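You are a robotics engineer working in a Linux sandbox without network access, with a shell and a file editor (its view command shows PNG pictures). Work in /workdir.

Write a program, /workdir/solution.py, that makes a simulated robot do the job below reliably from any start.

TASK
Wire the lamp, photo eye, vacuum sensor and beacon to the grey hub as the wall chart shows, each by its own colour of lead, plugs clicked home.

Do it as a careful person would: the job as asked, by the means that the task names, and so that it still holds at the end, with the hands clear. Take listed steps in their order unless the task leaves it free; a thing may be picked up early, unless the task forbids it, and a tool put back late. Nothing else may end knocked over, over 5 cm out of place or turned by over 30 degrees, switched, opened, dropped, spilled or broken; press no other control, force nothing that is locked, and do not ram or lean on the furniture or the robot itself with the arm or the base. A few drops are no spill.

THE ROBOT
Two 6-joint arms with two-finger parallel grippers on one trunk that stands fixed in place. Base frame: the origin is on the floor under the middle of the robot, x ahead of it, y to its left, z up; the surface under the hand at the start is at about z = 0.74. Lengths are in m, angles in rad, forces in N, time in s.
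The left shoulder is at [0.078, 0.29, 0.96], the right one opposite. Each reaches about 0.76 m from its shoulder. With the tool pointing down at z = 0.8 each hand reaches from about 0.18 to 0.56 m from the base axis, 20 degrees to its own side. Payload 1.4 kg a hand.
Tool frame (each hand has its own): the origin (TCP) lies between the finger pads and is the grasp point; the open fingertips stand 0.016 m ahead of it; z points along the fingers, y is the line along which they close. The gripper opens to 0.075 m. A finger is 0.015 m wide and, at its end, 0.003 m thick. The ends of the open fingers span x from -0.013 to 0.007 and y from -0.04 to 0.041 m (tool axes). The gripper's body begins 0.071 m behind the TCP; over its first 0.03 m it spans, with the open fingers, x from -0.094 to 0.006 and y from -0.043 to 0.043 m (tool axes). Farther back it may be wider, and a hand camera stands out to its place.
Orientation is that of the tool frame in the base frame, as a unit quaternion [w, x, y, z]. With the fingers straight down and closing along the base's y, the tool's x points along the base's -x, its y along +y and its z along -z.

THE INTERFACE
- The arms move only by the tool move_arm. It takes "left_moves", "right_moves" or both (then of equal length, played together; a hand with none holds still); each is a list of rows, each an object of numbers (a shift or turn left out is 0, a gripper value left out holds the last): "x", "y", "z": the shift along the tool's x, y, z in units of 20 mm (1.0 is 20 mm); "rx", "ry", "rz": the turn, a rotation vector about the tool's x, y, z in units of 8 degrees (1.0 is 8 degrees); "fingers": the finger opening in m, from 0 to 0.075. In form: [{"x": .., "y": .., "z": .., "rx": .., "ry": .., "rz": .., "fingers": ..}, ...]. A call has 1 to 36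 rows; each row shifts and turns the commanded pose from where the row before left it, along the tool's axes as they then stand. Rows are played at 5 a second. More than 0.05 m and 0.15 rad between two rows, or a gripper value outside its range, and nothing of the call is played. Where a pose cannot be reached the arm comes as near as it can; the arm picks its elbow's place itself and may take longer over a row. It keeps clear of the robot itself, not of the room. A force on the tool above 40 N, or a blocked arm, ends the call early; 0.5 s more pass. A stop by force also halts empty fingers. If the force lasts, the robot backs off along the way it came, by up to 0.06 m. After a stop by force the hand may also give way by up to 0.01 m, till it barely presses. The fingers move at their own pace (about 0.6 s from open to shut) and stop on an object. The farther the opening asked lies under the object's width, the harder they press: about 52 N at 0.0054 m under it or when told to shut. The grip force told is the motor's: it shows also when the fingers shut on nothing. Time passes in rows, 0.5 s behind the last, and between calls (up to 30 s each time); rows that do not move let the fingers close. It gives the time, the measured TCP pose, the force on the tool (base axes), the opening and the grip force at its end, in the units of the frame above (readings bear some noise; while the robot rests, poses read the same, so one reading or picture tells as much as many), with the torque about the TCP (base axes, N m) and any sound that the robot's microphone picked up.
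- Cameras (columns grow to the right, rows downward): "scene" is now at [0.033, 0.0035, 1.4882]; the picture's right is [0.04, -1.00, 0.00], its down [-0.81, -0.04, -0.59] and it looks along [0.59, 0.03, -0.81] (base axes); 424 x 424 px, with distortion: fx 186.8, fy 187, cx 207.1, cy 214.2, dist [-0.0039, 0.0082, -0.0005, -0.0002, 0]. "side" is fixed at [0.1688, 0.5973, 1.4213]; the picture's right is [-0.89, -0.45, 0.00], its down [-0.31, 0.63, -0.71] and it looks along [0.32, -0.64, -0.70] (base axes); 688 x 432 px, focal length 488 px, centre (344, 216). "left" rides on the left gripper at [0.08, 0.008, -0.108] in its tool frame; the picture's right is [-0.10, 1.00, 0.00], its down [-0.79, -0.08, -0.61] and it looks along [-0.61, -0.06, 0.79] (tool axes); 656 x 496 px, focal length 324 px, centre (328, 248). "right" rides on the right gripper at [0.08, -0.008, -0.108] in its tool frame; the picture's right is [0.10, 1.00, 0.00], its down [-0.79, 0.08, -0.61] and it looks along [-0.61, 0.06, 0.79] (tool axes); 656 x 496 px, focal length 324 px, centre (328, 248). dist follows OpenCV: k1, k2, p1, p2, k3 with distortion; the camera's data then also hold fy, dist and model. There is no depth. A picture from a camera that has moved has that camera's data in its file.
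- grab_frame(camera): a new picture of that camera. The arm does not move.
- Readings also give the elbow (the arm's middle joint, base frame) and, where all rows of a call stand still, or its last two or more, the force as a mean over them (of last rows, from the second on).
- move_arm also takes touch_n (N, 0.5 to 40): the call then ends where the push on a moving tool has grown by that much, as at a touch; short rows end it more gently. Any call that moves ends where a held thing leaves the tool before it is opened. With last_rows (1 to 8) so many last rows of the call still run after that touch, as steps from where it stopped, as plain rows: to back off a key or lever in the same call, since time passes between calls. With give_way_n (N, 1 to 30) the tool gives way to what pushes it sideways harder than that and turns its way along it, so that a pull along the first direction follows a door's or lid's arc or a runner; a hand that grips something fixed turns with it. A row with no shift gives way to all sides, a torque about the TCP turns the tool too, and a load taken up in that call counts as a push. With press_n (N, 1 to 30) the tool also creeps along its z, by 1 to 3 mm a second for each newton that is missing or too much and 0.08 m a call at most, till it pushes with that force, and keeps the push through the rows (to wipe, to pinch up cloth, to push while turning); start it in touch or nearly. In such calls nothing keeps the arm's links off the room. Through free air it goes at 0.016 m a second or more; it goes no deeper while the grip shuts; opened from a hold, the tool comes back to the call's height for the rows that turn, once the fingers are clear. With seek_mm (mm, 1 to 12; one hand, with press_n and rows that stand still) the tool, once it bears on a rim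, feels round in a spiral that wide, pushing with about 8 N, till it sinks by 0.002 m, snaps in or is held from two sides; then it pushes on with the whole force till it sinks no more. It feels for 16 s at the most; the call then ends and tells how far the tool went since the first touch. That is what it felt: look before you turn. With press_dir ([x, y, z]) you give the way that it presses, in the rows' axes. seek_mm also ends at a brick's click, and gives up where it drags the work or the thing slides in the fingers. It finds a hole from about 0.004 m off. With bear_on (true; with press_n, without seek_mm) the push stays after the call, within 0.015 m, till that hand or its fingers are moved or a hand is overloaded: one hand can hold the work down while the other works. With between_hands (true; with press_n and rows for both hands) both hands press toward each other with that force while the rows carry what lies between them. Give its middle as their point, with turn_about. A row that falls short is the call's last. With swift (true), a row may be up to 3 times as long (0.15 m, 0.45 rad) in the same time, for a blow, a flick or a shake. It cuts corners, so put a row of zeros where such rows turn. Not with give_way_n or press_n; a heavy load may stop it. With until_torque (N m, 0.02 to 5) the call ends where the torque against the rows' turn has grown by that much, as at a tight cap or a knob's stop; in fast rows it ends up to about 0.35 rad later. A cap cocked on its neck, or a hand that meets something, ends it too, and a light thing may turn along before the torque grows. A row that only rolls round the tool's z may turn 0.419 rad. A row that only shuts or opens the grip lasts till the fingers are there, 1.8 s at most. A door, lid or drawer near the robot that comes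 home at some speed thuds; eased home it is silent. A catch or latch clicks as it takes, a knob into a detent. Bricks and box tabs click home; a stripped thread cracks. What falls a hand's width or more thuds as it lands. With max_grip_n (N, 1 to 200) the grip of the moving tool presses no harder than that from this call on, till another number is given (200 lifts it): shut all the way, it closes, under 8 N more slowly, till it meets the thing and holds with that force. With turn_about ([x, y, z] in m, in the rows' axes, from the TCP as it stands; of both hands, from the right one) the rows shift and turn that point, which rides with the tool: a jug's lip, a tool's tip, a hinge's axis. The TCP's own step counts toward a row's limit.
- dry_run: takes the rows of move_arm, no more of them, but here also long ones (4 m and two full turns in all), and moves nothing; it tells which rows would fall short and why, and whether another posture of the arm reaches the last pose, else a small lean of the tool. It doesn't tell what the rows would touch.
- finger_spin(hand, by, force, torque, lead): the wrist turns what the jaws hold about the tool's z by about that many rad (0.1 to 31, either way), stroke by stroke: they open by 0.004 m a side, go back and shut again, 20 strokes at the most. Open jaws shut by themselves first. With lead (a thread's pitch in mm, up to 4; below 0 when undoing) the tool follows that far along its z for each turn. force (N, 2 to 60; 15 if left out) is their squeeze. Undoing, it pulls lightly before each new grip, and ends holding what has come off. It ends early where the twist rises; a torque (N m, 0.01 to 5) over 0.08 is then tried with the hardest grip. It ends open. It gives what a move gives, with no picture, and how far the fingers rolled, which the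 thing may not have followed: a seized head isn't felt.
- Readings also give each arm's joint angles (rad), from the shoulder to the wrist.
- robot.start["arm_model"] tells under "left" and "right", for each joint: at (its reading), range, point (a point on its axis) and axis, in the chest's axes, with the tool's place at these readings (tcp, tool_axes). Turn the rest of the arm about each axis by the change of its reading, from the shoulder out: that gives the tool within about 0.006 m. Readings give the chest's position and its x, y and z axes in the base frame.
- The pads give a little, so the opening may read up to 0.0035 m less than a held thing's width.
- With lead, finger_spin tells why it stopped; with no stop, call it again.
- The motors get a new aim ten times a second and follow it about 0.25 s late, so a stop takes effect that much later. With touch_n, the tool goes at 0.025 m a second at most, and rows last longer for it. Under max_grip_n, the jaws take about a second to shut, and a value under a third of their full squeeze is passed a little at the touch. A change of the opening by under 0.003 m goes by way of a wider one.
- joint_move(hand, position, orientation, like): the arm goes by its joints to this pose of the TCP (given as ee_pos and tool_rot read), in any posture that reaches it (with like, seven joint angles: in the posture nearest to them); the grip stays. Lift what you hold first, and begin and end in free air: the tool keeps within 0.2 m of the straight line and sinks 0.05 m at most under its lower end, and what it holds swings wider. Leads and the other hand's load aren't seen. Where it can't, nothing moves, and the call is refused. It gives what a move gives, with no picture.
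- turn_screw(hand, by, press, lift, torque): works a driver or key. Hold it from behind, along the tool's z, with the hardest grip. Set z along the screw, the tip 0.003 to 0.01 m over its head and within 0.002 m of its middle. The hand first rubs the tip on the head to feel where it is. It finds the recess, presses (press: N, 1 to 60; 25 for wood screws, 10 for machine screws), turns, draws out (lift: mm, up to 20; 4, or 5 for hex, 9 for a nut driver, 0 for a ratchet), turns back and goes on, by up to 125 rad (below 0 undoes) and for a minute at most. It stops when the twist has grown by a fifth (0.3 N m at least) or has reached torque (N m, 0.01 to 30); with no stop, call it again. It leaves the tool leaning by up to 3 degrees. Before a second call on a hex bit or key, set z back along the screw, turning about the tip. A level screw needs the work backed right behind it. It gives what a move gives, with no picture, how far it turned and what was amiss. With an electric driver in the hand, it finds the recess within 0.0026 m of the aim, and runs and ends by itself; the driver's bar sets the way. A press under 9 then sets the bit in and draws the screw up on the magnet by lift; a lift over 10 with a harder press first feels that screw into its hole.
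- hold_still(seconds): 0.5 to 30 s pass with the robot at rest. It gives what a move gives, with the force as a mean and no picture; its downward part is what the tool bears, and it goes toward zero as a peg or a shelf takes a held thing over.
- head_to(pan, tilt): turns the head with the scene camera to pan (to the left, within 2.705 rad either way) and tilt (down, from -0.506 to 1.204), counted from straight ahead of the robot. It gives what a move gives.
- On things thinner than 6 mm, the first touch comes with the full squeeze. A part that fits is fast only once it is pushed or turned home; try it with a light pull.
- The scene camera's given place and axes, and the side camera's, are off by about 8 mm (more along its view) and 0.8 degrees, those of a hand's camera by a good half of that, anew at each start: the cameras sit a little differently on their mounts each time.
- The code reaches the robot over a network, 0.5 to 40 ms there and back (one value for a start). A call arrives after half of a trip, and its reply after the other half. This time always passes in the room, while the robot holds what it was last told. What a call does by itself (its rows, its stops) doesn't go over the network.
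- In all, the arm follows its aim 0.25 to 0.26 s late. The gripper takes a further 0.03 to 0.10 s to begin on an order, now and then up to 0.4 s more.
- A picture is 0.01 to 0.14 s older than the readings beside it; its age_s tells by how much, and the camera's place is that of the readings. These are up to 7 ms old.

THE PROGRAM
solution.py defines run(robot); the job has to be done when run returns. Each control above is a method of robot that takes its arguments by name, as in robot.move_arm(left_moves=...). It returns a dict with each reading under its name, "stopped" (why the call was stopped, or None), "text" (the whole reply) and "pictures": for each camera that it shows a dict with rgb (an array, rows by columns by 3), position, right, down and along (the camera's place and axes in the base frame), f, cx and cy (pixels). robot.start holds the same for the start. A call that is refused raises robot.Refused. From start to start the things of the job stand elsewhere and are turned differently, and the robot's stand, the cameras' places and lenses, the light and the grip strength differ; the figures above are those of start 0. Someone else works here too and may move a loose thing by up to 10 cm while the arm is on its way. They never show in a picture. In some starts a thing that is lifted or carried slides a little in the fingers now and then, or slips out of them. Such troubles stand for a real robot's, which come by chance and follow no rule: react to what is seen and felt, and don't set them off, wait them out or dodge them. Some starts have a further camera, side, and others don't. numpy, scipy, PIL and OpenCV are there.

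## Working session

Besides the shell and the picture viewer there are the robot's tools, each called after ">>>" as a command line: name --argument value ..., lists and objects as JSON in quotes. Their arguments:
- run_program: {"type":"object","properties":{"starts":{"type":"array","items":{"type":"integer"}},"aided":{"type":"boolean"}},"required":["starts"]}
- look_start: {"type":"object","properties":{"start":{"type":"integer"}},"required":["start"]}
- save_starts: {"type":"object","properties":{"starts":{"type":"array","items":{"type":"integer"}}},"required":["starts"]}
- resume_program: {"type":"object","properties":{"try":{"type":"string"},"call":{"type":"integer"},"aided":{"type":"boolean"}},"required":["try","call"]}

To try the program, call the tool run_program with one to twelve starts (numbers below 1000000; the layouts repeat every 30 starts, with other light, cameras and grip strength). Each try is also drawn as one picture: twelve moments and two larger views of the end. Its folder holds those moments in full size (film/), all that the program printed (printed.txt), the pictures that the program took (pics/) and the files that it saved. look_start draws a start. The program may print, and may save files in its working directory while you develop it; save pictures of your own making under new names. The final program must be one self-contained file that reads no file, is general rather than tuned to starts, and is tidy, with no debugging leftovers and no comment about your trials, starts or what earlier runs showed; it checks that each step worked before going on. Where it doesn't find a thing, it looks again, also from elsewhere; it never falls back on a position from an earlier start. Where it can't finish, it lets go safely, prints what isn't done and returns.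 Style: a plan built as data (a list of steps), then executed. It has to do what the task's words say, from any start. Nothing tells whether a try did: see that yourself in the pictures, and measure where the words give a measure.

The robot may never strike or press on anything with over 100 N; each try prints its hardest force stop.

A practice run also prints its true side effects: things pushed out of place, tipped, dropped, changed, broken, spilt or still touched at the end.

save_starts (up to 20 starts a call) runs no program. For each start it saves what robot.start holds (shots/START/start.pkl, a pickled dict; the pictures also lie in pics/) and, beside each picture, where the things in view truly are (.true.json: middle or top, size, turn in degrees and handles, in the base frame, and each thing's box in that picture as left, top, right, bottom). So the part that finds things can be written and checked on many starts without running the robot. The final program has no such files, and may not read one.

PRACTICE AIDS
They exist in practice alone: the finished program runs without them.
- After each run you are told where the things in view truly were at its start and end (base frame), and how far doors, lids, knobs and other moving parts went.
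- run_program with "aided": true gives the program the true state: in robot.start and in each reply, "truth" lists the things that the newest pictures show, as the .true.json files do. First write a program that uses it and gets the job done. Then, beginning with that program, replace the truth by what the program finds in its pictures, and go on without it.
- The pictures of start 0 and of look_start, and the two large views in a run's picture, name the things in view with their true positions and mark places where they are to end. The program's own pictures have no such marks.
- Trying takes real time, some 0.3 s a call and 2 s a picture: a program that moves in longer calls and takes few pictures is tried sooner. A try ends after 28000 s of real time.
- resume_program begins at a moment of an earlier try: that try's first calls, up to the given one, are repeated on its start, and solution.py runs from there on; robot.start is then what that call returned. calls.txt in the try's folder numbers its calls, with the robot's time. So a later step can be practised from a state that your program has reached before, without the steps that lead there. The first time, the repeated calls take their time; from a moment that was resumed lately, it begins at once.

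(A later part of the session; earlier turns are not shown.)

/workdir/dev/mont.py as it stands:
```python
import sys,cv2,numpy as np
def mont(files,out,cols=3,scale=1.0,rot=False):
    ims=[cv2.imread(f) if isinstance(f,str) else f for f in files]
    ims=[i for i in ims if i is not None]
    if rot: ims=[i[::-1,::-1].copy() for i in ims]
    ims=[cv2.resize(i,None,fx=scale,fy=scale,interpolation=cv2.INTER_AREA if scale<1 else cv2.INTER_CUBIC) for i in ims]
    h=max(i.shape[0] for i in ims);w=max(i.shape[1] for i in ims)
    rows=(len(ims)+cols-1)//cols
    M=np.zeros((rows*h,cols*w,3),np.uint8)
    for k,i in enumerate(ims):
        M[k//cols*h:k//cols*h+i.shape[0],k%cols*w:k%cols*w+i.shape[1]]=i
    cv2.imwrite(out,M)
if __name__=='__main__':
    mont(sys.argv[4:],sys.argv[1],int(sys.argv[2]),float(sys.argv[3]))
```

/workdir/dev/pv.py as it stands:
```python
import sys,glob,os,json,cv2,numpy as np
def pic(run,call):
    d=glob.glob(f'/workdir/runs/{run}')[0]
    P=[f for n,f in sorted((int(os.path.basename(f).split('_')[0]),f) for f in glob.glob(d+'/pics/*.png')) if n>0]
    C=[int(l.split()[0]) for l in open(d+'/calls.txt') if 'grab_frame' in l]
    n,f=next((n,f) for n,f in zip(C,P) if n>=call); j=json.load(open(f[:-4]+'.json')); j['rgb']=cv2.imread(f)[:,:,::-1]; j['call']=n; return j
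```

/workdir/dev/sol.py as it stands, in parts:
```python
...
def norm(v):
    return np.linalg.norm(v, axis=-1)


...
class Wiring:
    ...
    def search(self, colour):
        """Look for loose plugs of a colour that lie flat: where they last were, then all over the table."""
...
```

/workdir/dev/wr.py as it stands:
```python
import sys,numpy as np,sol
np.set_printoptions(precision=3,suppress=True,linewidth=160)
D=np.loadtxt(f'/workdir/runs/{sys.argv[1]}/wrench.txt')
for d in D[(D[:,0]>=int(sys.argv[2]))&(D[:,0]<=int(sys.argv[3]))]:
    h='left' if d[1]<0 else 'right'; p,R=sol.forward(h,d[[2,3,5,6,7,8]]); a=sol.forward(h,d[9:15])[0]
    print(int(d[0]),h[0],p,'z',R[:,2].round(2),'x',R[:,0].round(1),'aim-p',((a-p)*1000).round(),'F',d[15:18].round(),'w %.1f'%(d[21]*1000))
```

```bash
cd /workdir && sed -n 401,900p src/f_job.py; cat dev/hook.py; cat dev/build.sh
```

```text
        """Bring hands that a setback has left among the things up into the clear."""
        for arm in self.arms:
            arm.setbacks += 1
            p, R = arm.pose
            with suppress(Setback):
                if arm.held and self.bench.plugged_distance(p + R @ arm.held.centre) < 0:
                    arm.held = None
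                if arm.held and p[2] < OVER_LEADS - 0.01:
                    arm.slide(p + (OVER_LEADS - p[2]) * UP, R)
                elif not arm.held and (p[2] < TRAVEL_FLOOR + 0.025 or arm.width < GRIP_RANGE[1]):
                    self.let_go(arm)

    def attempt(self, action, *arguments):
        try:
            action(*arguments)
            for arm in self.arms:
                arm.setbacks = 0
        except Setback as setback:
            print(f"setback: {setback}")
            self.recover()

    def connect(self, colour, port, device):
        for _ in range(MOST_STEPS):
            sockets = {name: extra for name, extra in ((port, 0), (device, 0.8)) if name not in self.bench.plugged}
            if not sockets or self.arms[0].setbacks > MOST_SETBACKS or self.arms[0].reply["time"] > MOST_SECONDS:
                break
            self.attempt(self.advance, colour, sockets)
        if self.holder:
            self.attempt(self.put_down, self.holder, {port: 0})
        if self.holder:
            self.attempt(self.let_go, self.holder)
        for arm in self.arms:
            arm.setbacks = 0

    def secure(self, always):
        """Check the seated plugs, if one was heard to pop or in any case."""
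        if always or "pop" in self.bench.heard:
            self.attempt(self.inspect)
        while self.doubted:
            self.attempt(self.press_again, self.doubted.pop())

    def hindrance(self, first, later):
        """How much the loop of a lead, once connected, is in the way of a later lead's plugs and sockets."""
        a, b = (self.bench.sockets[name] for name in self.chart[first])
        detours = [norm(plug.centre - a) + norm(plug.centre - b) for plug in self.bench.lying if plug.colour == later]
        spanned = [dot(self.bench.sockets[name] - a, self.bench.sockets[name] - b) < 0 for name in self.chart[later]]
        return np.clip((LOOP_LENGTH - np.array(detours)) / 0.1, 0, 1).sum() + 0.4 * sum(spanned)

    def plan_wiring(self):
        """The steps that are still to do, in the order in which the leads hinder each other least."""
        orders = itertools.permutations(dict(self.missing()))
        colours = min(orders, key=lambda order: sum(self.hindrance(*pair) for pair in itertools.combinations(order, 2)))
        return [step for colour in colours
                for step in (("connect", colour, *self.chart[colour]), ("secure", colour == colours[-1]))]

    def stand_clear(self):
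        for arm in self.arms + self.arms[:1]:
            with suppress(Setback):
                arm.park()

    def execute(self, plan):
        for name, *arguments in plan:
            getattr(self, name)(*arguments)


def run(robot):
    job = Wiring(robot)
    try:
        job.execute([("find_row",), ("calibrate", "right"), ("calibrate", "left"), ("read_chart",)])
        for _ in range(3):
            job.execute(job.plan_wiring())
    except Setback as setback:
        print(f"not finished: {setback}")
    job.stand_clear()
    for colour, name in job.missing():
        print(f"not done: the {colour} lead is not plugged into {name}")


# ======== dev hooks
import sys, time, traceback, functools, pickle
np.set_printoptions(precision=4, suppress=True, linewidth=200)
sys.stdout=open('log.txt','w',buffering=1)
G={'truth':None,'n':0,'t':0,'t0':time.time(),'depth':0}
WR=open('wrench.txt','w',buffering=1)
def L(*a): print('%4d %5.0f %5.0f '%(G['n'],G['t'],time.time()-G['t0'])+'  '*G['depth'],*a)
def mm(v): return np.round(np.asarray(v)*1000,1)
def fmt(a):
    if isinstance(a,Arm): return a.hand
    if isinstance(a,(str,dict)): return str(a)
    if isinstance(a,(float,np.floating)): return '%.3f'%a
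    if isinstance(a,np.ndarray) and a.size<7: return str(a.round(3))
    return '.'
def trace(cls,name):
    f=getattr(cls,name)
    def g(self,*a,**k):
        L('>',name,*map(fmt,a)); G['depth']+=1
        try: return f(self,*a,**k)
        finally: G['depth']-=1
    setattr(cls,name,g)
for n in 'find_row calibrate pick put_down pass_over seat let_go connect search drag inspect read_chart recover press_again unhook sweep comb'.split():
    if hasattr(Wiring,n): trace(Wiring,n)
def after(obj,name,cb):
    isd=isinstance(obj,dict); f=obj[name] if isd else getattr(obj,name)
    def g(*a,**k):
        r=f(*a,**k); cb(r,*a,**k); return r
    if isd: obj[name]=g
    else: setattr(obj,name,g)
def terr(plug):
    T=[t for t in G['truth'] or [] if t['name']==plug.colour+' plug']
    if not T: return ''
    c=plug.centre+0.003*plug.axis; t=min(T,key=lambda t:norm(c-t['centre']))
    return 'err %s tilt %.0f/%s'%(mm(c-t['centre']).round(),np.degrees(np.arccos(-plug.axis[2])),t.get('tilt'))
def draw(view,plug,tag,ok=True):
    im=view.rgb.copy(); u=view.project(plug.centre).round().astype(int); o=np.clip(u-70,0,[656-140,496-140]); im=cv2.resize(im[o[1]:o[1]+140,o[0]:o[0]+140],None,fx=3,fy=3,interpolation=cv2.INTER_CUBIC)
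    for a in list(plug_outline(view,plug.centre,plug.axis)[0])+[view.project(plug.centre+PIN_END*plug.axis)]: cv2.circle(im,tuple(np.round((a-o)*3+1).astype(int).tolist()),2,(255,255,255) if ok else (255,0,255),-1)
    cv2.putText(im,'%d %s'%(G['n'],tag),(4,16),0,.5,(255,255,255)); cv2.imwrite('d%04d_%s.jpg'%(G['n'],tag),im[:,:,::-1])
def cb_fit(r,view,start,prior,frame,ps,as_):
    if start is not prior or as_[0]<.2:
        G['fit']=r; draw(view,r[0],'fit',r[1]>.45); L('fit share %.2f'%r[1],'moved',mm(r[0].centre-prior.centre),terr(r[0]),'SLID' if start is prior else '')
        pickle.dump(('fit',G['n'],prior.__dict__,r[0].__dict__,r[1]),PK); PK.flush()
after(globals(),'fit_plug',cb_fit)
PK=open('views.pkl','wb')
def cb_look(v,a,learn=False): pickle.dump(('view',G['n'],a.hand,v.place,v.axes,v.tool,a.width,G['truth'],a.calibration.state,dict(a.bench.plugged)),PK); PK.flush()
after(Arm,'look',cb_look)
after(globals(),'fit_mount',lambda r,h,s:L('mount',mm(r[0][0]-nominal_mount(h)[0]),'share %.2f'%r[1]))
after(Arm,'check_held',lambda r,arm,v:L('held',arm.hand,'a %.1f s %.1f off %.1f w %.1f'%(np.degrees(held_angle(arm.held)),1000*(PAD-arm.held.centre)@arm.held.axis,1000*np.cross(arm.held.axis,PAD-arm.held.centre)[1],arm.width*1000)))
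def cb_ly(r,s,v):
    if G.get('col'): L('seen',''.join(p.colour[0] for p in r),*['%s yaw %.0f %s'%(p.centre.round(3),np.degrees(np.arctan2(p.axis[1],p.axis[0])),terr(p)) for p in r if p.colour==G['col']])
after(Bench,'note',cb_ly)
_hov=Wiring.hover
def hov(g): L('grasp',g.arm.hand,'cost %.1f s %.1f open %.0f a %.0f roll %.0f'%(g.cost,g.along*1000,g.opening*1000,np.degrees(g.angle),np.degrees(g.roll)),g.plug.centre.round(3)); _hov(g)
Wiring.hover=staticmethod(hov)
after(Wiring,'read_chart',lambda r,s:L('chart',s.chart))
_adv=Wiring.advance
def adv(s,c,*a): G['col']=c; return _adv(s,c,*a)
Wiring.advance=adv
after(Arm,'exert',lambda r,a,f,p:L('exert',f[2].round(1),'F',a.force.round(1),'pin',mm(a.pose[0]+a.pose[1]@p-min(a.bench.sockets.values(),key=lambda s:norm(s-a.pose[0]))),'tilt %.1f'%np.degrees(np.arccos(-(a.pose[1]@a.held.axis)[2]))))
after(Arm,'grip',lambda r,a,w:L('grip',a.hand,'w %.1f'%(a.width*1000),'F',a.force.round(1),'at',a.pose[0].round(3),'z',a.pose[1][:,2].round(2)) if w==0 else 0)
def cb_cal(r,s,h):
    c=s.bench.calibration; x=c.state[c.PART[h]]; L('cal',np.degrees(x[:6]).round(1),np.degrees(x[7:12]).round(2),mm(x[12:15]),np.degrees(x[15:]).round(2),'hub',s.bench.hub,[len(x[3])//2 for x in c.sightings])
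after(Wiring,'calibrate',cb_cal)
def endaim(a,rows):
    p,R=a.aim
    for r in rows: p=p+R@np.array([r[c] for c in 'xyz'])*.02; R=R@turn(np.array([r['r'+c] for c in 'xyz'])*np.radians(8))
    return p,R
CAP=1200
_set=Arm.settle; FR=FRICTION.copy(); ST=open('settle.txt','w',buffering=1)
def settle(a,p,R,tol,way,slack,steps=6):
    n=G['n']; m0=p-a.pose[0]; _set(a,p,R,tol,way,slack,steps); m=p-a.pose[0]
    print(n,G['n']-n,tol*1000+(steps%6)*10,mm(norm(m0)),mm(norm(m-way*(m@way))),mm(m@way),file=ST)
Arm.settle=settle
class Spy:
    def __init__(s,r): s.r=r; s.start=r.start; s.Refused=r.Refused
    def __getattr__(s,n):
        def f(**k):
            if G['n']>=CAP or time.time()-G['t0']>2700: raise KeyboardInterrupt
            G['n']+=1; r=getattr(s.r,n)(**k); G['t']=r.get('time',G['t'])
            if n=='grab_frame': G['truth']=r.get('truth')
            else:
                x=[l for l in r['text'].split('\n') if not l.startswith(('left_','right_','left joints','right joints','time','chest','head','stops so','hardest press'))]
                if x: L('TEXT',x)
                for a in G['job'].arms:
                    if a.hand+'_moves' in k: print(G['n'],SIDE[a.hand],*r[a.hand+'_joint angles'],*inverse(a.hand,*endaim(a,k[a.hand+'_moves'])).round(4),*r.get(a.hand+'_mean force',r[a.hand+'_force']),*r[a.hand+'_wrist_torque'],r[a.hand+'_width'],file=WR)
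            return r
        return f
after(Wiring,'__init__',lambda r,s,robot:G.update(job=s))
_run=run
def run(robot):
    try: _run(Spy(robot))
    except BaseException: traceback.print_exc(file=sys.stdout)
    L('END',G['job'].missing(),G['job'].bench.plugged); cb_cal(0,G['job'],'left'); cb_cal(0,G['job'],'right'); L(mm(np.array(list(G['job'].bench.sockets.values()))-G['job'].bench.hub).T)
#!/bin/bash
cd /workdir; cat src/[a-y]_*.py > dev/sol.py
if [ "$1" = final ]; then cp dev/sol.py solution.py; elif [ -n "$1" ]; then cat dev/sol.py "$@" > solution.py; fi
```

```bash
cd /workdir && ls; ls -d runs/* 2>/dev/null | tail; cat dev/sm.py | head -30; cat dev/show.py; cat dev/lg.sh; cat dev/vw.py
```

```text
__pycache__
dev
pics
runs
shots
solution.py
src
src_v1
src_v2
start0
runs/013_start0
runs/013_start1
runs/013_start10
runs/013_start13
runs/014_start0
runs/015_start1
runs/016_start0
runs/017_start34
runs/018_start47
runs/018_start58
import sys,glob,re
# compact story of each run
AB={'pick':'P','pass_over':'H','seat':'S','put_down':'DOWN','drag':'DRAG','inspect':'I','press_again':'REPRESS','comb':'COMB','unhook':'UNHOOK','sweep':'SWEEP'}
for d in sorted(sum((glob.glob('/workdir/runs/'+a) for a in sys.argv[1:]),[])):
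    out=[];n=0
    for l in open(d+'/log.txt'):
        m=re.match(r'\s*(\d+)\s+(\d+)\s+(\d+)\s+(.*)',l)
        if not m and l.lstrip().startswith('['): continue
        if not m:
            t=l.strip().replace('; trying again','').replace('the ','');t=t.split('setback: ')[-1]
            out.append('!%s:[%s]'%(n,t[:44])); continue
        n,ts,tr,r=m.groups(); w=r.split()
        if w[0]=='>':
            if w[1]=='connect': out.append('\n  %s %s:'%(n,w[2]))
            elif w[1] in AB: out.append(AB[w[1]]+(w[2][0]+w[3][:3] if w[1]=='seat' else ''))
        elif w[0]=='grasp': out[-1]+=w[1][0]+w[9]+('' if w[5]=='17.5' else '/s'+w[5])
        elif w[0]=='exert' and w[1].startswith('-11'): out[-1]+='.'
        elif w[0]=='TEXT':
            if 'snap' in r: out[-1]+='*'
            x=[t for t in eval(r[5:]) if t!='heard: snap' and not t.startswith('stops so far')]
            if x: out.append('<%s %s>'%(n,x[0][:50]))
        elif w[0]=='END': out.append('\n  END %s calls %ss real %ss missing %s'%(n,ts,tr,r[4:r.index('{')]))
    print(d.split('/')[-1],'\n'.join(x[:520] for x in ' '.join(out).split('\n')))
import sys,glob,cv2,os
sys.path.insert(0,'/workdir/dev')
from mont import mont
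# show.py RUN cols scale call...   (dNN = debug crop, fNN = film frame, sNN = saved side picture)
d=glob.glob(f'/workdir/runs/{sys.argv[1]}')[0]; ims=[]
P=[f for n,f in sorted((int(os.path.basename(f).split('_')[0]),f) for f in glob.glob(d+'/pics/*.png')) if n>0]
C=[int(l.split()[0]) for l in open(d+'/calls.txt') if 'grab_frame' in l]
for a in sys.argv[4:]:
    if a[0]=='d': f=next(f for f in sorted(glob.glob(d+'/d[0-9]*')) if int(os.path.basename(f)[1:5])>=int(a[1:])); t=''
    elif a[0]=='f': f=sorted(glob.glob(d+'/film/*'))[int(a[1:])]; t=os.path.basename(f)
    elif a[0] in 'sc': n,f=next((n,f) for n,f in zip(C,P) if n>=int(a[1:]) and {'s':'side','c':'scene'}[a[0]] in f); t='%d'%n
    else: n,f=next((n,f) for n,f in zip(C,P) if n>=int(a)); t='%d %s'%(n,f.split('_')[-1][:-4])
    im=cv2.imread(f); cv2.putText(im,t,(5,22),0,.7,(255,0,255),2); ims.append(im)
mont(ims,'/tmp/m.png',int(sys.argv[2]),float(sys.argv[3]))
#!/bin/bash
awk -v a=$2 -v b=$3 '$1+0>=a && $1+0<=b {$2="";$3="";print}' /workdir/runs/$1/log.txt | grep -v "stops so far\|exert 0.0\|> search\|> let_go\|> recover" | cut -c1-${4:-130}
import sys,pickle,numpy as np
sys.path.insert(0,'/workdir/dev')
from pv import pic
import sol
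def recs(run,kind='view'):
    f=open(f'/workdir/runs/{run}/views.pkl','rb'); out=[]
    while True:
        try: r=pickle.load(f)
        except Exception: return out
        if r[0]==kind: out.append(r)
def view(run,r):
    v=sol.View(pic(run,r[1]),r[3],r[4]); v.hide_hand(*r[5],r[6]); return v
def bench(r):
    b=sol.Bench(); b.calibration.state=r[8]; b.calibration.sightings=[1]; b.plugged=r[9]; return b
```

```bash
cd /workdir && python3 dev/sm.py '018_*'; ls runs/018_start47 | grep -v '^d0' ; ls runs/018_start47/film; ls runs/*.png 2>/dev/null | tail -3
```

```text
018_start47 
  61 red: Pr125 H SlX2.* Pr111 !120:[right hand is held back] P DRAGl-110/s0.0 P DRAG !159:[red lead offers no hold] Pr111 !167:[right hand is held back] P DRAGl-110/s0.0 Pr90/s-6.0 DOWN Pr111 H Sllam...* 
  289 green: Pr-120 H SlX3.* Pl-105 !347:[fingers did not close on green plug alone] Pr-120/s14.5 !362:[fingers did not close on green plug alone] Pr-120 !376:[fingers did not close on green plug alone] Pl-90/s3.0 DOWN P DRAGl90/s0.0 !402:[left hand is held back] P DRAGl-90/s0.0 P DRAG !443:[green lead offers no hold] P DRAGl-90/s0.0 !447:[left hand is held back] P DRAGl-90/s0.0 Pr90/s-6.0 !484:[right hand is held back] P DRAGl90/s0.0 Pl-90 H Srbea.* 
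  561 yellow: Pr-105 H SlX1.* Pl-70/s3.0 DOWN Pr-105 H Sleye...* 
  687 blue: Pr-105 H SlX4.* Pl-90 H Srvac.* I 
  END 793 calls 1047s real 1590s missing [] 
018_start58 
  65 red: Pr-105 H SlX2.* Pr-105 !120:[red plug is no longer where it was] Pr-90 H Sllam.* 
  182 yellow: Pr-105 H SlX1.* Pr-70/s-6.0 DOWN Pr-90 H Sleye.* 
  292 blue: Pl125 !299:[blue plug is no longer where it was] Pl125 !308:[blue plug is no longer where it was] Pl125 !317:[blue plug is no longer where it was] Pl125/s14.5 !326:[blue plug is no longer where it was] Pr-90/s14.5 H SlX4 !362:[plug has turned in fingers] DOWN Pl-90 !375:[fingers have come down on something] P !392:[blue plug is no longer where it was] Pl-70/s-6.0 !398:[blue plug is no longer where it was] Pl-90/s14.5 H SrX4.* Pl-90 H Srvac.* 
  505 green: Pl-90 H SrX3.* Pl-70/s-6.0 DOWN Pl-90 H Srbea.* I 
  END 639 calls 886s real 1033s missing [] 
calls.txt
film
film.png
log.txt
pics
printed.txt
settle.txt
solution.py
views.pkl
wrench.txt
00_0s.png
01_38s.png
02_85s.png
03_123s.png
04_171s.png
05_244s.png
06_375s.png
07_521s.png
08_642s.png
09_754s.png
10_936s.png
11_1047s.png
```

```bash
cd /workdir && dev/lg.sh 018_start47 105 235 150
```

```text
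107   exert -11.0 F [ 0.7 -1.2 7.5] pin [ 1. -0. 4.8] tilt 0.4
108   TEXT ['heard: snap']
108   exert -20.0 F [ 0.6 -1.2 13.7] pin [ 1.3 -0.5 -0.9] tilt 0.3
112   > pick red {'lamp': 0.8}
114   seen rgg [0.252 0.109 0.746] yaw -82 err [-6. 5. -1.] tilt 90/90
117   fit share 1.00 moved [-1.3 0.4 3.1] err [-8. 6. 2.] tilt 89/90
117   grasp right cost 7.9 s 17.5 open 21 a 111 roll -32 [0.251 0.11 0.749]
120   fit share 0.88 moved [-0.1 -0.1 -1.9] err [-8. 6. 0.] tilt 90/90
132   > pick red {'lamp': 0.8}
135   seen ryyggbb [0.252 0.108 0.749] yaw -82 err [-8. 5. 2.] tilt 90/90
135   > drag red
137   seen ryyggbb [0.252 0.109 0.749] yaw -82 err [-7. 6. 2.] tilt 89/90
137   grasp left cost 2.8 s 0.0 open 27 a -110 roll 0 [0.261 0.207 0.744]
146   grip left w 0.0 F [0.8 1.5 8.5] at [0.266 0.205 0.758] z [-0.26 -0.24 -0.93]
155   > pick red {'lamp': 0.8}
157   seen ryyggbb [0.252 0.075 0.747] yaw -83 err [-7. 5. -0.] tilt 90/90
157   > drag red
159   seen ryyggb [0.253 0.077 0.749] yaw -83 err [-6. 6. 2.] tilt 89/90
159   > pick red {'lamp': 0.8}
161   seen ryyggbb [0.253 0.076 0.748] yaw -83 err [-5. 6. 1.] tilt 90/90
164   fit share 1.00 moved [-2.2 0.3 1.2] err [-8. 6. 2.] tilt 90/90
164   grasp right cost 6.7 s 17.5 open 21 a 111 roll -24 [0.251 0.076 0.749]
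167   fit share 0.92 moved [ 0.6 0.3 -2.5] err [-7. 7. -1.] tilt 90/90
178   > pick red {'lamp': 0.8}
181   seen ryygg [0.252 0.075 0.748] yaw -83 err [-7. 5. 1.] tilt 90/90
181   > drag red
183   seen ryyggbb [0.253 0.076 0.748] yaw -83 err [-6. 6. 1.] tilt 90/90
183   grasp left cost 3.4 s 0.0 open 27 a -110 roll 8 [0.249 0.197 0.744]
191   grip left w 1.5 F [0.4 1.3 7.4] at [0.252 0.197 0.758] z [-0.36 -0.13 -0.93]
200   > pick red {'lamp': 0.8}
202   seen ryyggbb [0.256 0.007 0.748] yaw -100 err [-5. 5. 1.] tilt 90/90
205   fit share 1.00 moved [-0.1 -0.9 0.3] err [-5. 4. 1.] tilt 90/90
205   grasp right cost 7.8 s -6.0 open 21 a 90 roll -16 [0.255 0.006 0.748]
208   fit share 0.87 moved [ 1. -0.5 0.4] err [-4. 4. 2.] tilt 92/90
218   grip right w 12.8 F [1. 0.2 3.2] at [0.261 0.011 0.758] z [-0.27 0.05 -0.96]
220   fit share 0.88 moved [0.1 0.1 0.3] err [-3. 3. 2.] tilt 93/92
220   held right a 92.2 s -6.9 off -0.5 w 12.8
220   > put_down right {'lamp': 0.8}
225   > pick red {'lamp': 0.8}
228   seen rggbb [0.282 0.095 0.747] yaw -74 err [-6. 6. -1.] tilt 89/89
231   fit share 1.00 moved [0. 0.4 0.2] err [-6. 6. -1.] tilt 89/89
231   grasp right cost 2.5 s 17.5 open 27 a 111 roll 0 [0.282 0.095 0.747]
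234   fit share 0.88 moved [ 0.4 -0.5 -0.9] err [-6. 6. -2.] tilt 89/89
```

```bash
cd /workdir && python3 dev/show.py 018_start47 3 0.75 114 120 135 157 167 202; cd dev; python3 wr.py 018_start47 120 132;  python3 wr.py 018_start47 167 178
```

```text
121 r [0.272 0.076 0.771] z [-0.53  0.28 -0.8 ] x [-0.1 -1.  -0.3] aim-p [-2.  2.  6.] F [3. 3. 0.] w 20.6
122 r [0.272 0.081 0.773] z [-0.52  0.29 -0.81] x [-0.1 -1.  -0.3] aim-p [0. 3. 6.] F [ 1.  1. -1.] w 20.6
123 r [0.268 0.086 0.769] z [-0.5   0.29 -0.81] x [-0.1 -1.  -0.3] aim-p [-6.  1.  0.] F [6. 3. 1.] w 20.6
124 r [0.267 0.086 0.768] z [-0.5   0.29 -0.81] x [-0.1 -1.  -0.3] aim-p [-12.  -1.  -9.] F [ 4. -1.  2.] w 20.6
125 r [0.266 0.086 0.768] z [-0.5   0.29 -0.81] x [-0.1 -1.  -0.3] aim-p [-15.  -2. -11.] F [ 4. -1.  3.] w 20.6
126 r [0.266 0.086 0.767] z [-0.5   0.29 -0.81] x [-0.1 -1.  -0.3] aim-p [-17.   0. -11.] F [ 2. -3.  2.] w 20.6
127 r [0.266 0.086 0.766] z [-0.51  0.29 -0.81] x [-0.1 -1.  -0.3] aim-p [-21.  -0. -12.] F [ 2. -4.  5.] w 20.6
128 r [0.266 0.087 0.766] z [-0.5   0.29 -0.81] x [-0.1 -1.  -0.3] aim-p [-24.  -3. -15.] F [ 2. -4.  5.] w 20.6
129 r [0.267 0.087 0.766] z [-0.5   0.29 -0.81] x [-0.1 -1.  -0.3] aim-p [-2.  0. -0.] F [1. 1. 0.] w 20.6
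130 r [0.269 0.087 0.765] z [-0.5   0.29 -0.82] x [-0.1 -1.  -0.3] aim-p [-4.  0.  0.] F [-0. -2.  1.] w 25.7
131 r [0.278 0.078 0.779] z [-0.51  0.28 -0.82] x [-0.1 -1.  -0.3] aim-p [4. 1. 7.] F [-1. -1. -0.] w 29.6
132 r [0.278 0.076 0.828] z [-0.51  0.28 -0.82] x [-0.1 -1.  -0.3] aim-p [ 3.  3. 10.] F [-1. -1. -1.] w 29.6
168 r [0.272 0.045 0.778] z [-0.39  0.3  -0.87] x [-0.1 -1.  -0.3] aim-p [-4. -2. -4.] F [ 1. -1.  1.] w 20.9
169 r [0.267 0.053 0.766] z [-0.38  0.32 -0.87] x [-0.1 -0.9 -0.3] aim-p [-9. -3. -7.] F [ 1. -0.  1.] w 20.9
170 r [0.266 0.054 0.765] z [-0.38  0.32 -0.87] x [-0.1 -0.9 -0.3] aim-p [-13.  -3.  -7.] F [ 2. -3.  4.] w 20.7
171 r [0.266 0.053 0.765] z [-0.38  0.32 -0.87] x [-0.1 -0.9 -0.3] aim-p [-15.  -1.  -6.] F [ 3. -1.  3.] w 20.7
172 r [0.266 0.053 0.765] z [-0.38  0.31 -0.87] x [-0.1 -0.9 -0.3] aim-p [-18.  -2.  -7.] F [ 3. -2.  2.] w 20.7
173 r [0.266 0.054 0.765] z [-0.38  0.31 -0.87] x [-0.1 -0.9 -0.3] aim-p [-23.  -5.  -8.] F [ 6. -1.  4.] w 20.7
174 r [0.265 0.053 0.765] z [-0.38  0.31 -0.87] x [-0.1 -0.9 -0.3] aim-p [-25.  -5.  -8.] F [ 4. -2.  4.] w 20.7
175 r [0.267 0.053 0.765] z [-0.37  0.31 -0.87] x [-0.1 -0.9 -0.3] aim-p [-2. -0. -0.] F [-2. -2. -0.] w 20.9
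176 r [0.271 0.054 0.767] z [-0.36  0.32 -0.88] x [-0.1 -0.9 -0.3] aim-p [-6. -1. -2.] F [-1. -1.  0.] w 29.9
177 r [0.277 0.044 0.777] z [-0.38  0.3  -0.88] x [-0.1 -1.  -0.3] aim-p [ 4.  2. 12.] F [-1.  1. -1.] w 29.9
178 r [0.277 0.044 0.832] z [-0.37  0.3  -0.88] x [-0.1 -1.  -0.3] aim-p [3. 1. 7.] F [ 1.  2. -1.] w 29.9
```

View /tmp/m.png

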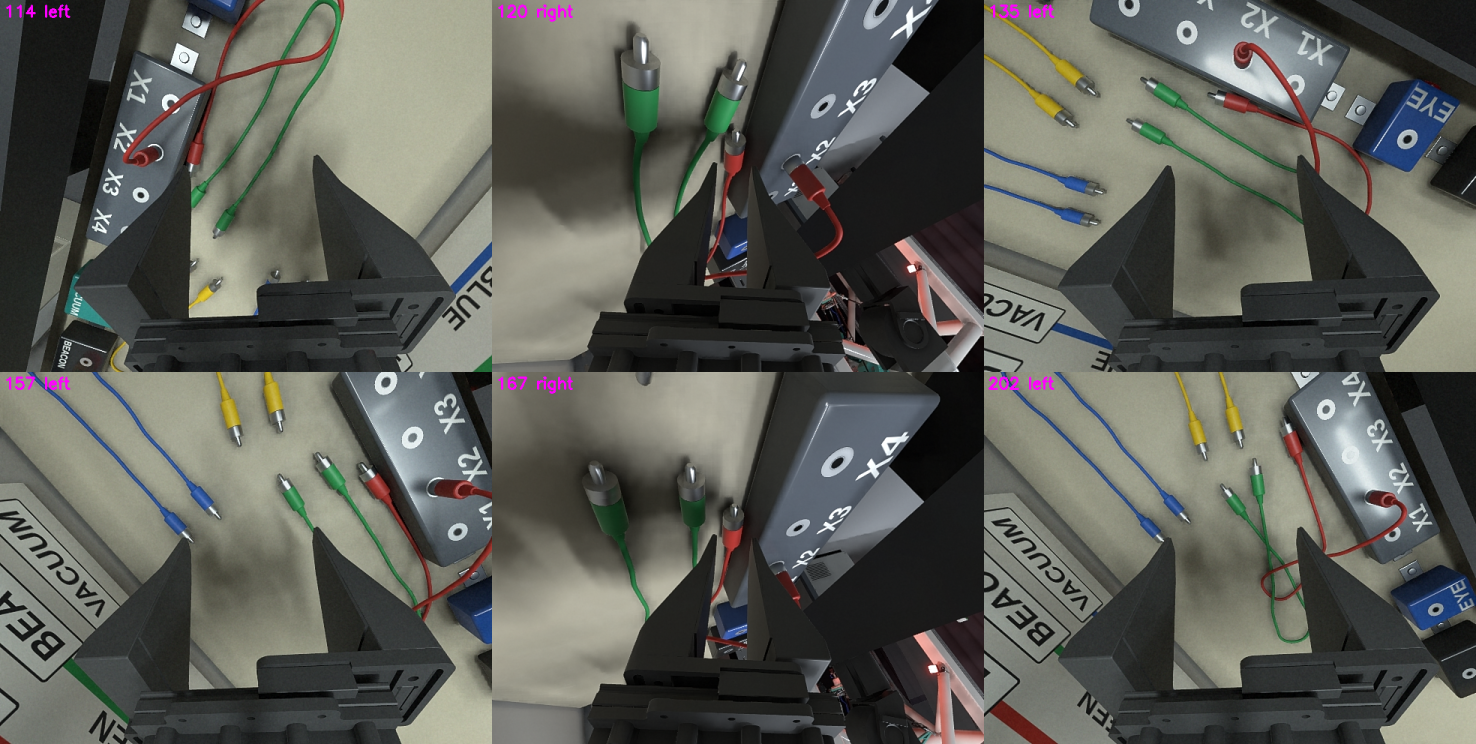

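```bash
cd /workdir && grep -a " cal " runs/018_start47/log.txt | cut -c1-200 | head -2; tail -3 runs/018_start47/log.txt; dev/lg.sh 018_start47 333 520 130 | grep -v "> pick"; python3 dev/show.py 018_start47 3 0.75 336 339 353 368 381 400 412 442 483
```

```text
  31    45    48  cal [-0.2  0.6 -0.4  0.1 -1.7 -0.5] [ 0.01 -0.01  0.96  0.82  0.98] [0.3 0.6 0.2] [-0.09 -0.14 -0.01] hub [0.2221 0.0737 0.7722] [5, 7, 6, 4, 4, 6, 1, 4, 4, 5, 5]
  57    85    90  cal [-0.1 -0.1  0.4  1.1  2.5  2.5] [ 0.02 -0.04  0.83  0.99  0.12] [-0.   0.   0.5] [ 0.07 -0.12 -0.02] hub [0.2202 0.074  0.7725] [5, 7, 6, 4, 4, 6, 1, 4, 4, 5, 5, 7, 4, 3, 4, 5, 5
 793  1047  1590  [[  -2.7   -1.6   -0.7   -0.2    0.2    0.7    1.9    2.8]
 [ 299.7  184.9   75.    25.   -25.   -75.  -190.1 -308.5]
 [   8.8    8.5    0.2    0.1   -0.1   -0.3    3.3   -3.4]]
333   exert -11.0 F [-0.4 0.8 7.9] pin [ 1.4 -0.7 4.5] tilt 0.3
334   TEXT ['heard: snap']
334   exert -20.0 F [ 0.2 -0.8 13.8] pin [ 1.8 -1.1 -1.6] tilt 0.3
340   seen yyg [0.278 0.029 0.754] yaw -59 err [-5. 6. 2.] tilt 87/72
340   grasp left cost 3.0 s 17.5 open 27 a -105 roll 0 [0.278 0.029 0.754]
343   fit share 0.97 moved [-1.3 -0. -0.8] err [-6. 6. 1.] tilt 82/72
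347   grip left w 0.0 F [-0.2 0. 1.3] at [0.288 0.011 0.769] z [-0.13 0.22 -0.97]
352   seen yygbb [0.283 0.028 0.752] yaw -62 err [-5. 6. 1.] tilt 88/77
352   grasp right cost 5.2 s 14.5 open 27 a -120 roll 8 [0.283 0.028 0.752]
356   fit share 1.00 moved [-2.2 -0.9 2.3] err [-7. 5. 3.] tilt 85/77
362   grip right w 0.0 F [-0.9 -1. 1.8] at [0.29 0.014 0.77 ] z [-0.11 0.53 -0.84]
367   seen gbb [0.282 0.029 0.753] yaw -65 err [-7. 6. 2.] tilt 89/79
367   grasp right cost 7.6 s 17.5 open 27 a -120 roll -8 [0.282 0.029 0.753]
370   fit share 1.00 moved [ 1.9 -0.6 1.1] err [-5. 5. 4.] tilt 86/79
376   grip right w 0.0 F [-0.8 -1. 1.2] at [0.296 0.011 0.767] z [-0.33 0.41 -0.85]
381   seen ygbb [0.281 0.03 0.753] yaw -67 err [-6. 6. 2.] tilt 89/80
381   grasp left cost 9.0 s 3.0 open 27 a -90 roll 8 [0.281 0.03 0.753]
385   fit share 1.00 moved [ 1.2 0.1 -3.9] err [-5. 6. -2.] tilt 85/80
391   grip left w 13.1 F [ 0.2 -0.3 1.5] at [0.283 0.027 0.757] z [ 0.13 0.05 -0.99]
393   fit share 0.95 moved [ 1.1 -2.1 -1.8] err [-5. 4. -2.] tilt 83/78
393   held left a -84.1 s 1.6 off -0.3 w 13.1
393   > put_down left {'beacon': 0.8}
400   seen gbb [0.251 0.015 0.747] yaw -81 err [-7. 4. -6.] tilt 89/67
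400   > drag green
402   seen yyg [0.253 0.017 0.752] yaw -85 err [-4. 5. -1.] tilt 87/67
402   grasp left cost 7.8 s 0.0 open 27 a 90 roll 24 [0.239 0.221 0.744]
416   seen yyg [0.253 0.022 0.751] yaw -87 err [-6. 4. 0.] tilt 88/76
416   > drag green
418   seen yyg [0.254 0.024 0.751] yaw -86 err [-5. 6. 0.] tilt 88/76
418   grasp left cost 4.5 s 0.0 open 27 a -90 roll 16 [0.244 0.203 0.744]
430   grip left w 0.9 F [ 0.8 -0.6 5.8] at [0.244 0.203 0.756] z [-0.21 0.19 -0.96]
441   seen yygbb [0.255 0.022 0.753] yaw -92 err [-5. 4. 3.] tilt 88/81
441   > drag green
443   seen yygbb [0.254 0.022 0.751] yaw -93 err [-6. 4. 1.] tilt 89/81
445   seen yyg [0.253 0.023 0.752] yaw -94 err [-7. 5. 2.] tilt 88/81
445   > drag green
447   seen yyg [0.254 0.023 0.751] yaw -93 err [-6. 5. 1.] tilt 88/81
447   grasp left cost 3.8 s 0.0 open 27 a -90 roll 8 [0.242 0.182 0.744]
456   seen yygbb [0.255 0.019 0.751] yaw -93 err [-5. 4. 2.] tilt 89/84
456   > drag green
458   seen yyg [0.254 0.02 0.75 ] yaw -93 err [-6. 5. 1.] tilt 89/84
458   grasp left cost 5.0 s 0.0 open 27 a -90 roll 8 [0.252 0.202 0.744]
467   grip left w 2.7 F [0.1 0.8 8. ] at [0.252 0.201 0.756] z [-0.13 0.07 -0.99]
478   seen yygbb [0.257 0.022 0.751] yaw -95 err [-5. 4. 3.] tilt 89/86
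481   fit share 0.93 moved [-0.9 -0.6 2. ] err [-6. 3. 5.] tilt 90/86
481   grasp right cost 7.4 s -6.0 open 21 a 90 roll -8 [0.256 0.021 0.753]
484   fit share 0.87 moved [ 1.8 -1.7 -0.5] err [-4. 2. 5.] tilt 91/86
493   seen yygbb [0.257 0.023 0.75 ] yaw -96 err [-5. 5. 2.] tilt 89/86
493   > drag green
495   seen yyg [0.258 0.023 0.75 ] yaw -95 err [-4. 5. 2.] tilt 89/86
495   grasp left cost 3.5 s 0.0 open 27 a 90 roll 16 [0.259 0.059 0.744]
508   grip left w 1.9 F [0.5 0.2 4.1] at [0.259 0.061 0.754] z [-0.28 -0. -0.96]
519   seen yygbb [0.346 0.033 0.748] yaw -54 err [-6. 6. 1.] tilt 90/90
519   grasp left cost 3.2 s 17.5 open 27 a -90 roll 0 [0.346 0.033 0.748]
```

View /tmp/m.png

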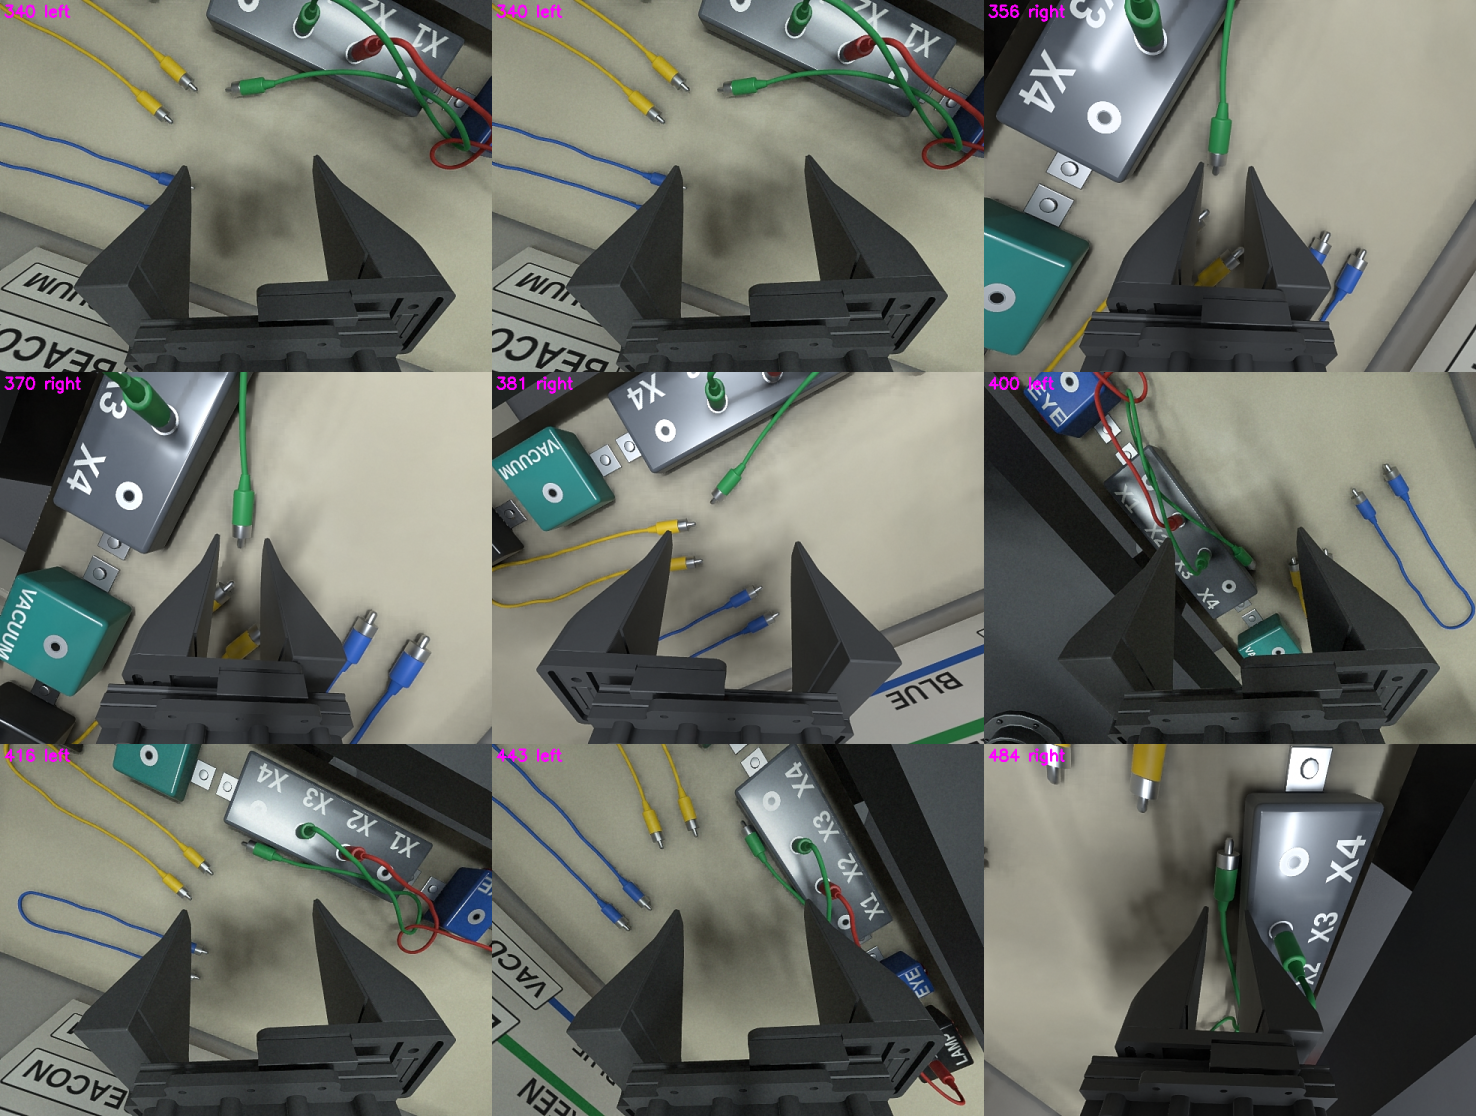

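```bash
cd /workdir/dev && python3 wr.py 018_start47 391 399; cat > s2.py <<'E'
import glob,re,numpy as np
for d in sorted(glob.glob('/workdir/runs/01[0-9]_*')+glob.glob('/workdir/runs/0[2-9]*')):
    try: T=open(d+'/log.txt').read()
    except: continue
    m=re.search(r'hub \[\s*([-\d.]+)\s+([-\d.]+)',T)
    if not m: continue
    hub=np.array([float(m[1]),float(m[2])])
    for part in T.split('> connect ')[1:]:
        col=part.split()[0]
        if 'snap' not in part: continue
        a,b=part.split('snap',1)
        P=lambda l:[(np.array([float(x) for x in q[:2]])-hub,int(q[2])) for q in re.findall(r'\[\s*([-\d.]+)\s+([-\d.]+)\s+[-\d.]+\s*\] yaw (-?\d+)',l)]
        s=[P(l) for l in a.split('\n') if ' seen ' in l and P(l)]
        g=re.findall(r'grasp (\w+) cost ([\d.]+) s ([-\d.]+) .*? a (-?\d+).*?\[\s*([-\d.]+)\s+([-\d.]+)',a)
        s2=[P(l) for l in b.split('\n') if ' seen ' in l and P(l)]
        seat=re.findall(r'> seat (\w+) (\w+)',a)
        if not s or not g or not s2 or len(s[0])<2: continue
        gp=np.array([float(g[0][4]),float(g[0][5])])-hub
        s[0].sort(key=lambda p:np.linalg.norm(p[0]-gp))
        f=lambda p:'(%4d %4d) %4d'%(*(p[0]*1000),p[1])
        print(d[-11:],col[:3],len(g),g[-1][0][0],g[-1][3].rjust(4),'1st',f(s[0][0]),'2nd',f(s[0][1]),'->',f(s2[0][0]),seat[-1][0][0],seat[-1][1],'picks after',b.count('grasp '))
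E
python3 s2.py
```

```text
391 l [0.283 0.018 0.759] z [ 0.11  0.   -0.99] x [-0.3  0.9 -0. ] aim-p [-3.  3. -4.] F [ 0. -0.  1.] w 13.1
392 l [0.277 0.02  0.827] z [ 0.1   0.03 -0.99] x [-0.3  0.9 -0. ] aim-p [ 1. -3.  9.] F [ 1. -1. -1.] w 13.1
394 l [0.303 0.089 0.841] z [ 0.06 -0.15 -0.99] x [-0.5  0.9 -0.2] aim-p [-2.  4. -4.] F [0. 0. 0.] w 13.1
395 l [0.305 0.087 0.762] z [ 0.05 -0.14 -0.99] x [-0.5  0.9 -0.2] aim-p [-3.  4. -3.] F [ 0. -1.  1.] w 13.1
396 l [0.305 0.086 0.762] z [ 0.05 -0.14 -0.99] x [-0.5  0.9 -0.2] aim-p [-3.  4. -3.] F [-0. -0.  1.] w 30.1
397 l [0.3   0.091 0.78 ] z [ 0.04 -0.13 -0.99] x [-0.5  0.9 -0.1] aim-p [ 3. -2.  7.] F [ 1. -2. -2.] w 30.1
398 l [0.3   0.093 0.829] z [ 0.04 -0.13 -0.99] x [-0.5  0.9 -0.1] aim-p [ 4. -3.  8.] F [-1.  0. -1.] w 30.1
399 l [0.276 0.059 0.914] z [ 0.13  0.24 -0.96] x [0.5 0.8 0.3] aim-p [-2.  0. -4.] F [-0.  2.  1.] w 75.0
/013_start0 yel 1 l   98 1st (  61  -51)  104 2nd ( 102  -41)  104 -> ( 138   54)   81 r X3 picks after 2
/013_start0 blu 1 l   98 1st ( 153  -33)  114 2nd ( 191  -16)  114 -> ( 190   25)   60 r X4 picks after 3
/013_start0 gre 3 r  111 1st ( 174   70) -118 2nd ( 162   82) -116 -> (  42  -76)  -82 l X1 picks after 1
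/013_start1 red 1 r  125 1st ( 110  109) -103 2nd (  69  118) -103 -> ( 186   32)  -21 l X2 picks after 3
/013_start1 yel 2 r  -90 1st ( 109  -86)   83 2nd (  68  -81)   83 -> (  61   92)   78 l X3 picks after 7
/013_start1 gre 7 l   60 1st (  59  195)  106 2nd ( 292  228)   14 -> (  81  253)   41 l X1 picks after 5
/013_start1 blu 1 l -120 1st (  95  276)   60 2nd ( 126  229)  101 -> ( 134   15)   16 r X4 picks after 2
013_start10 red 1 l  -90 1st (  81   76)  -99 2nd (  40   83) -100 -> (  27  -54)  -81 r X2 picks after 4
013_start10 yel 1 l   98 1st (  48 -120)  102 2nd (  93 -112)   97 -> ( 100  -99)   -9 r X3 picks after 2
013_start10 gre 1 l -105 1st ( 150  172) -115 2nd ( 187  154) -115 -> ( 167    0)   42 r beacon picks after 4
013_start10 blu 2 l   98 1st ( 185  -14)   69 2nd ( 218  -22)   71 -> ( 177   36)   23 r X4 picks after 2
013_start13 red 1 r   98 1st (  88    5)  -88 2nd (  46    4)  -88 -> (  33  -40)  -98 l X2 picks after 2
013_start13 yel 1 l  111 1st (  73 -128)  101 2nd ( 114 -120)  101 -> ( 102  141)   97 r X3 picks after 2
013_start13 gre 1 r -105 1st ( 152  106)  -74 2nd ( 192  117)  -74 -> (  30    4)  -85 l X1 picks after 5
013_start13 blu 1 l  111 1st ( 157  -70)  107 2nd ( 197  -58)  107 -> ( 174   86)   76 r X4 picks after 1
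017_start34 gre 1 r  111 1st ( 110   40) -111 2nd (  73   55) -111 -> (  94  -71)  -51 l X3 picks after 2
017_start34 red 1 r -105 1st (  81  152)  -66 2nd (  42  135)  -66 -> (  30   97)  -75 l X2 picks after 1
017_start34 yel 1 l  111 1st (  46 -119)   65 2nd (  83 -139)   66 -> (  98  -27)  -10 r X1 picks after 1
017_start34 blu 2 l   98 1st ( 200   14)   77 2nd ( 237    0)   69 -> (  37   73)  108 r X4 picks after 2
018_start47 red 1 r  125 1st ( 113  107)  -88 2nd (  70  107)  -87 -> (  29   35)  -82 l X2 picks after 6
018_start47 gre 1 r -120 1st (  95  -24)  -64 2nd (  72  -34)  -82 -> (  55  -44)  -59 l X3 picks after 11
018_start47 yel 1 r -105 1st (  72 -123)   72 2nd ( 112 -137)   71 -> ( 209  -17)    4 l X1 picks after 2
018_start47 blu 1 r -105 1st ( 183  -89)   96 2nd ( 225  -85)   96 -> ( 183   35)   40 l X4 picks after 1
018_start58 red 1 r -105 1st ( 121    7)  -87 2nd (  79    4)  -87 -> (  87   -5)  -76 l X2 picks after 2
018_start58 yel 1 r -105 1st (  76 -129)   79 2nd ( 117 -137)   79 -> ( 181  -83)   22 l X1 picks after 2
018_start58 blu 8 l  -90 1st ( 171  -22)  120 2nd ( 208   -3)  118 -> ( 128   54)   14 r X4 picks after 1
018_start58 gre 1 l  -90 1st ( 152  145) -100 2nd ( 193  138) -100 -> ( 194   87)    1 r X3 picks after 2
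```

```bash
cd /workdir && dev/lg.sh 018_start58 110 128 130 | grep -v "> pick"; dev/lg.sh 018_start58 292 300 130;  dev/lg.sh 018_start58 326 412 130 | grep -v "> pick"; python3 dev/show.py 018_start58 3 0.75 120 299 352 361 374 392 395 398 403
```

```text
110   TEXT ['heard: snap']
110   exert -20.0 F [-0.3 1.7 17.9] pin [-0.1 1.4 -3.5] tilt 0.7
116   seen ryggbb [ 0.488 -0.042 0.744] yaw -76 err [-12. -25. -3.] tilt 89/90
116   grasp right cost 1.2 s 17.5 open 27 a -105 roll 0 [ 0.488 -0.042 0.744]
120   fit share 0.00 moved [0. 0. 0.] err [-57. -65. -3.] tilt 89/90
124   seen ryybb [ 0.532 -0.007 0.744] yaw -35 err [-10. -28. -3.] tilt 89/90
126   fit share 1.00 moved [ 0.8 -0.1 -1.4] err [-10. -28. -4.] tilt 90/90
126   grasp right cost 2.8 s 17.5 open 27 a -90 roll 16 [ 0.533 -0.007 0.743]
292   > connect blue X4 vacuum
292   > pick blue {'X4': 0, 'vacuum': 0.8}
294   seen ggbb [ 0.572 -0.059 0.746] yaw 120 err [-12. -28. -1.] tilt 91/90 [ 0.609 -0.04 0.746] yaw 118 err [24. -9. -1.] tilt 9
296   fit share 0.97 moved [ 0. -0.1 -0.7] err [-12. -28. -2.] tilt 91/90
296   grasp left cost 2.3 s 17.5 open 27 a 125 roll 0 [ 0.572 -0.059 0.745]
299   fit share 0.83 moved [ 1.4 1.5 -2.5] err [-11. -27. -4.] tilt 93/90
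326   fit share 0.83 moved [-1. -0.2 -3. ] err [25. -6. -5.] tilt 93/90
330   seen ggbb [ 0.572 -0.058 0.746] yaw 120 err [-12. -27. -1.] tilt 91/90 [ 0.608 -0.039 0.746] yaw 118 err [24. -8. -1.] tilt 
333   fit share 1.00 moved [ 2.3 0.6 -1.1] err [-10. -26. -2.] tilt 90/90
333   grasp right cost 7.3 s 14.5 open 21 a -90 roll -16 [ 0.574 -0.057 0.745]
336   fit share 1.00 moved [ 0.4 -1.9 -3.6] err [-10. -28. -6.] tilt 90/90
343   grip right w 13.1 F [-2.6 -1.3 1. ] at [ 0.567 -0.048 0.754] z [ 0.24 0.14 -0.96]
345   fit share 1.00 moved [-0.2 -0.5 1.1] err [ -8. -27. -3.] tilt 89/90
345   held right a -89.0 s 14.8 off -1.9 w 13.1
345   > pass_over right [0.105 1.01 0.908 0.998 0.691 0.964] -0.005 -0.262 [ 0.371 0.901 -0.224]
347   fit share 1.00 moved [ 0.1 -0.3 0.3] err [ -6. -26. -2.] tilt 60/63
347   held right a -89.5 s 14.4 off -2.4 w 13.1
351   fit share 0.89 moved [-4.4 -1. -1.9] err [-10. -26. -4.] tilt 61/63
356   grip left w 12.7 F [-2.5 2.8 -0. ] at [ 0.521 -0.075 0.918] z [ 0.59 -0.42 -0.69]
359   > seat left X4 .
362   fit share 0.56 moved [1.8 3.4 0. ] err [ -8. -12. -4.] tilt 2/2
362   fit share 0.82 moved [-1.1 -1.3 -1.3] err [-12. -18. 1.] tilt 15/2 SLID
362   held left a 1.1 s 0.4 off -1.2 w 12.7
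363   > put_down left {'X4': 0, 'vacuum': 0.8}
370   seen ggbb [ 0.584 -0. 0.743] yaw 30 err [ -8. -28. -4.] tilt 90/90 [0.518 0.025 0.745] yaw -16 err [ -6. -24. -4.] tilt 89/8
372   fit share 1.00 moved [-0.6 -0.3 -0.8] err [ -8. -28. -4.] tilt 89/90
372   grasp left cost 3.6 s 17.5 open 27 a -90 roll -32 [ 0.583 -0.001 0.743]
375   fit share 1.00 moved [ 0.6 -0.5 -0.5] err [ -8. -29. -5.] tilt 88/90
389   seen ggbb [0.519 0.024 0.748] yaw -16 err [ -6. -24. -1.] tilt 89/84 [ 0.576 -0.003 0.746] yaw 40 err [ -8. -28. -1.] tilt 9
392   fit share 0.00 moved [0. 0. 0.] err [ -6. -24. -1.] tilt 89/84
394   seen gbb [0.553 0.04 0.758] yaw -16 err [28. -8. 9.] tilt 88/84 [0.617 0.011 0.75 ] yaw 40 err [ 34. -14. 3.] tilt 90/90
394   grasp left cost 5.3 s -6.0 open 27 a -70 roll 0 [0.553 0.04 0.758]
398   fit share 0.00 moved [0. 0. 0.] err [28. -8. 9.] tilt 88/84
402   seen ggbb [ 0.575 -0.003 0.746] yaw 40 err [ -8. -28. -1.] tilt 90/90 [0.518 0.024 0.747] yaw -16 err [ -7. -25. -2.] tilt 8
404   fit share 1.00 moved [-1.2 -3. -2.4] err [-10. -30. -3.] tilt 90/90
404   grasp left cost 5.0 s 14.5 open 27 a -90 roll -24 [ 0.574 -0.006 0.744]
407   fit share 1.00 moved [ 0.4 0.2 -1.2] err [ -9. -30. -5.] tilt 89/90
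```

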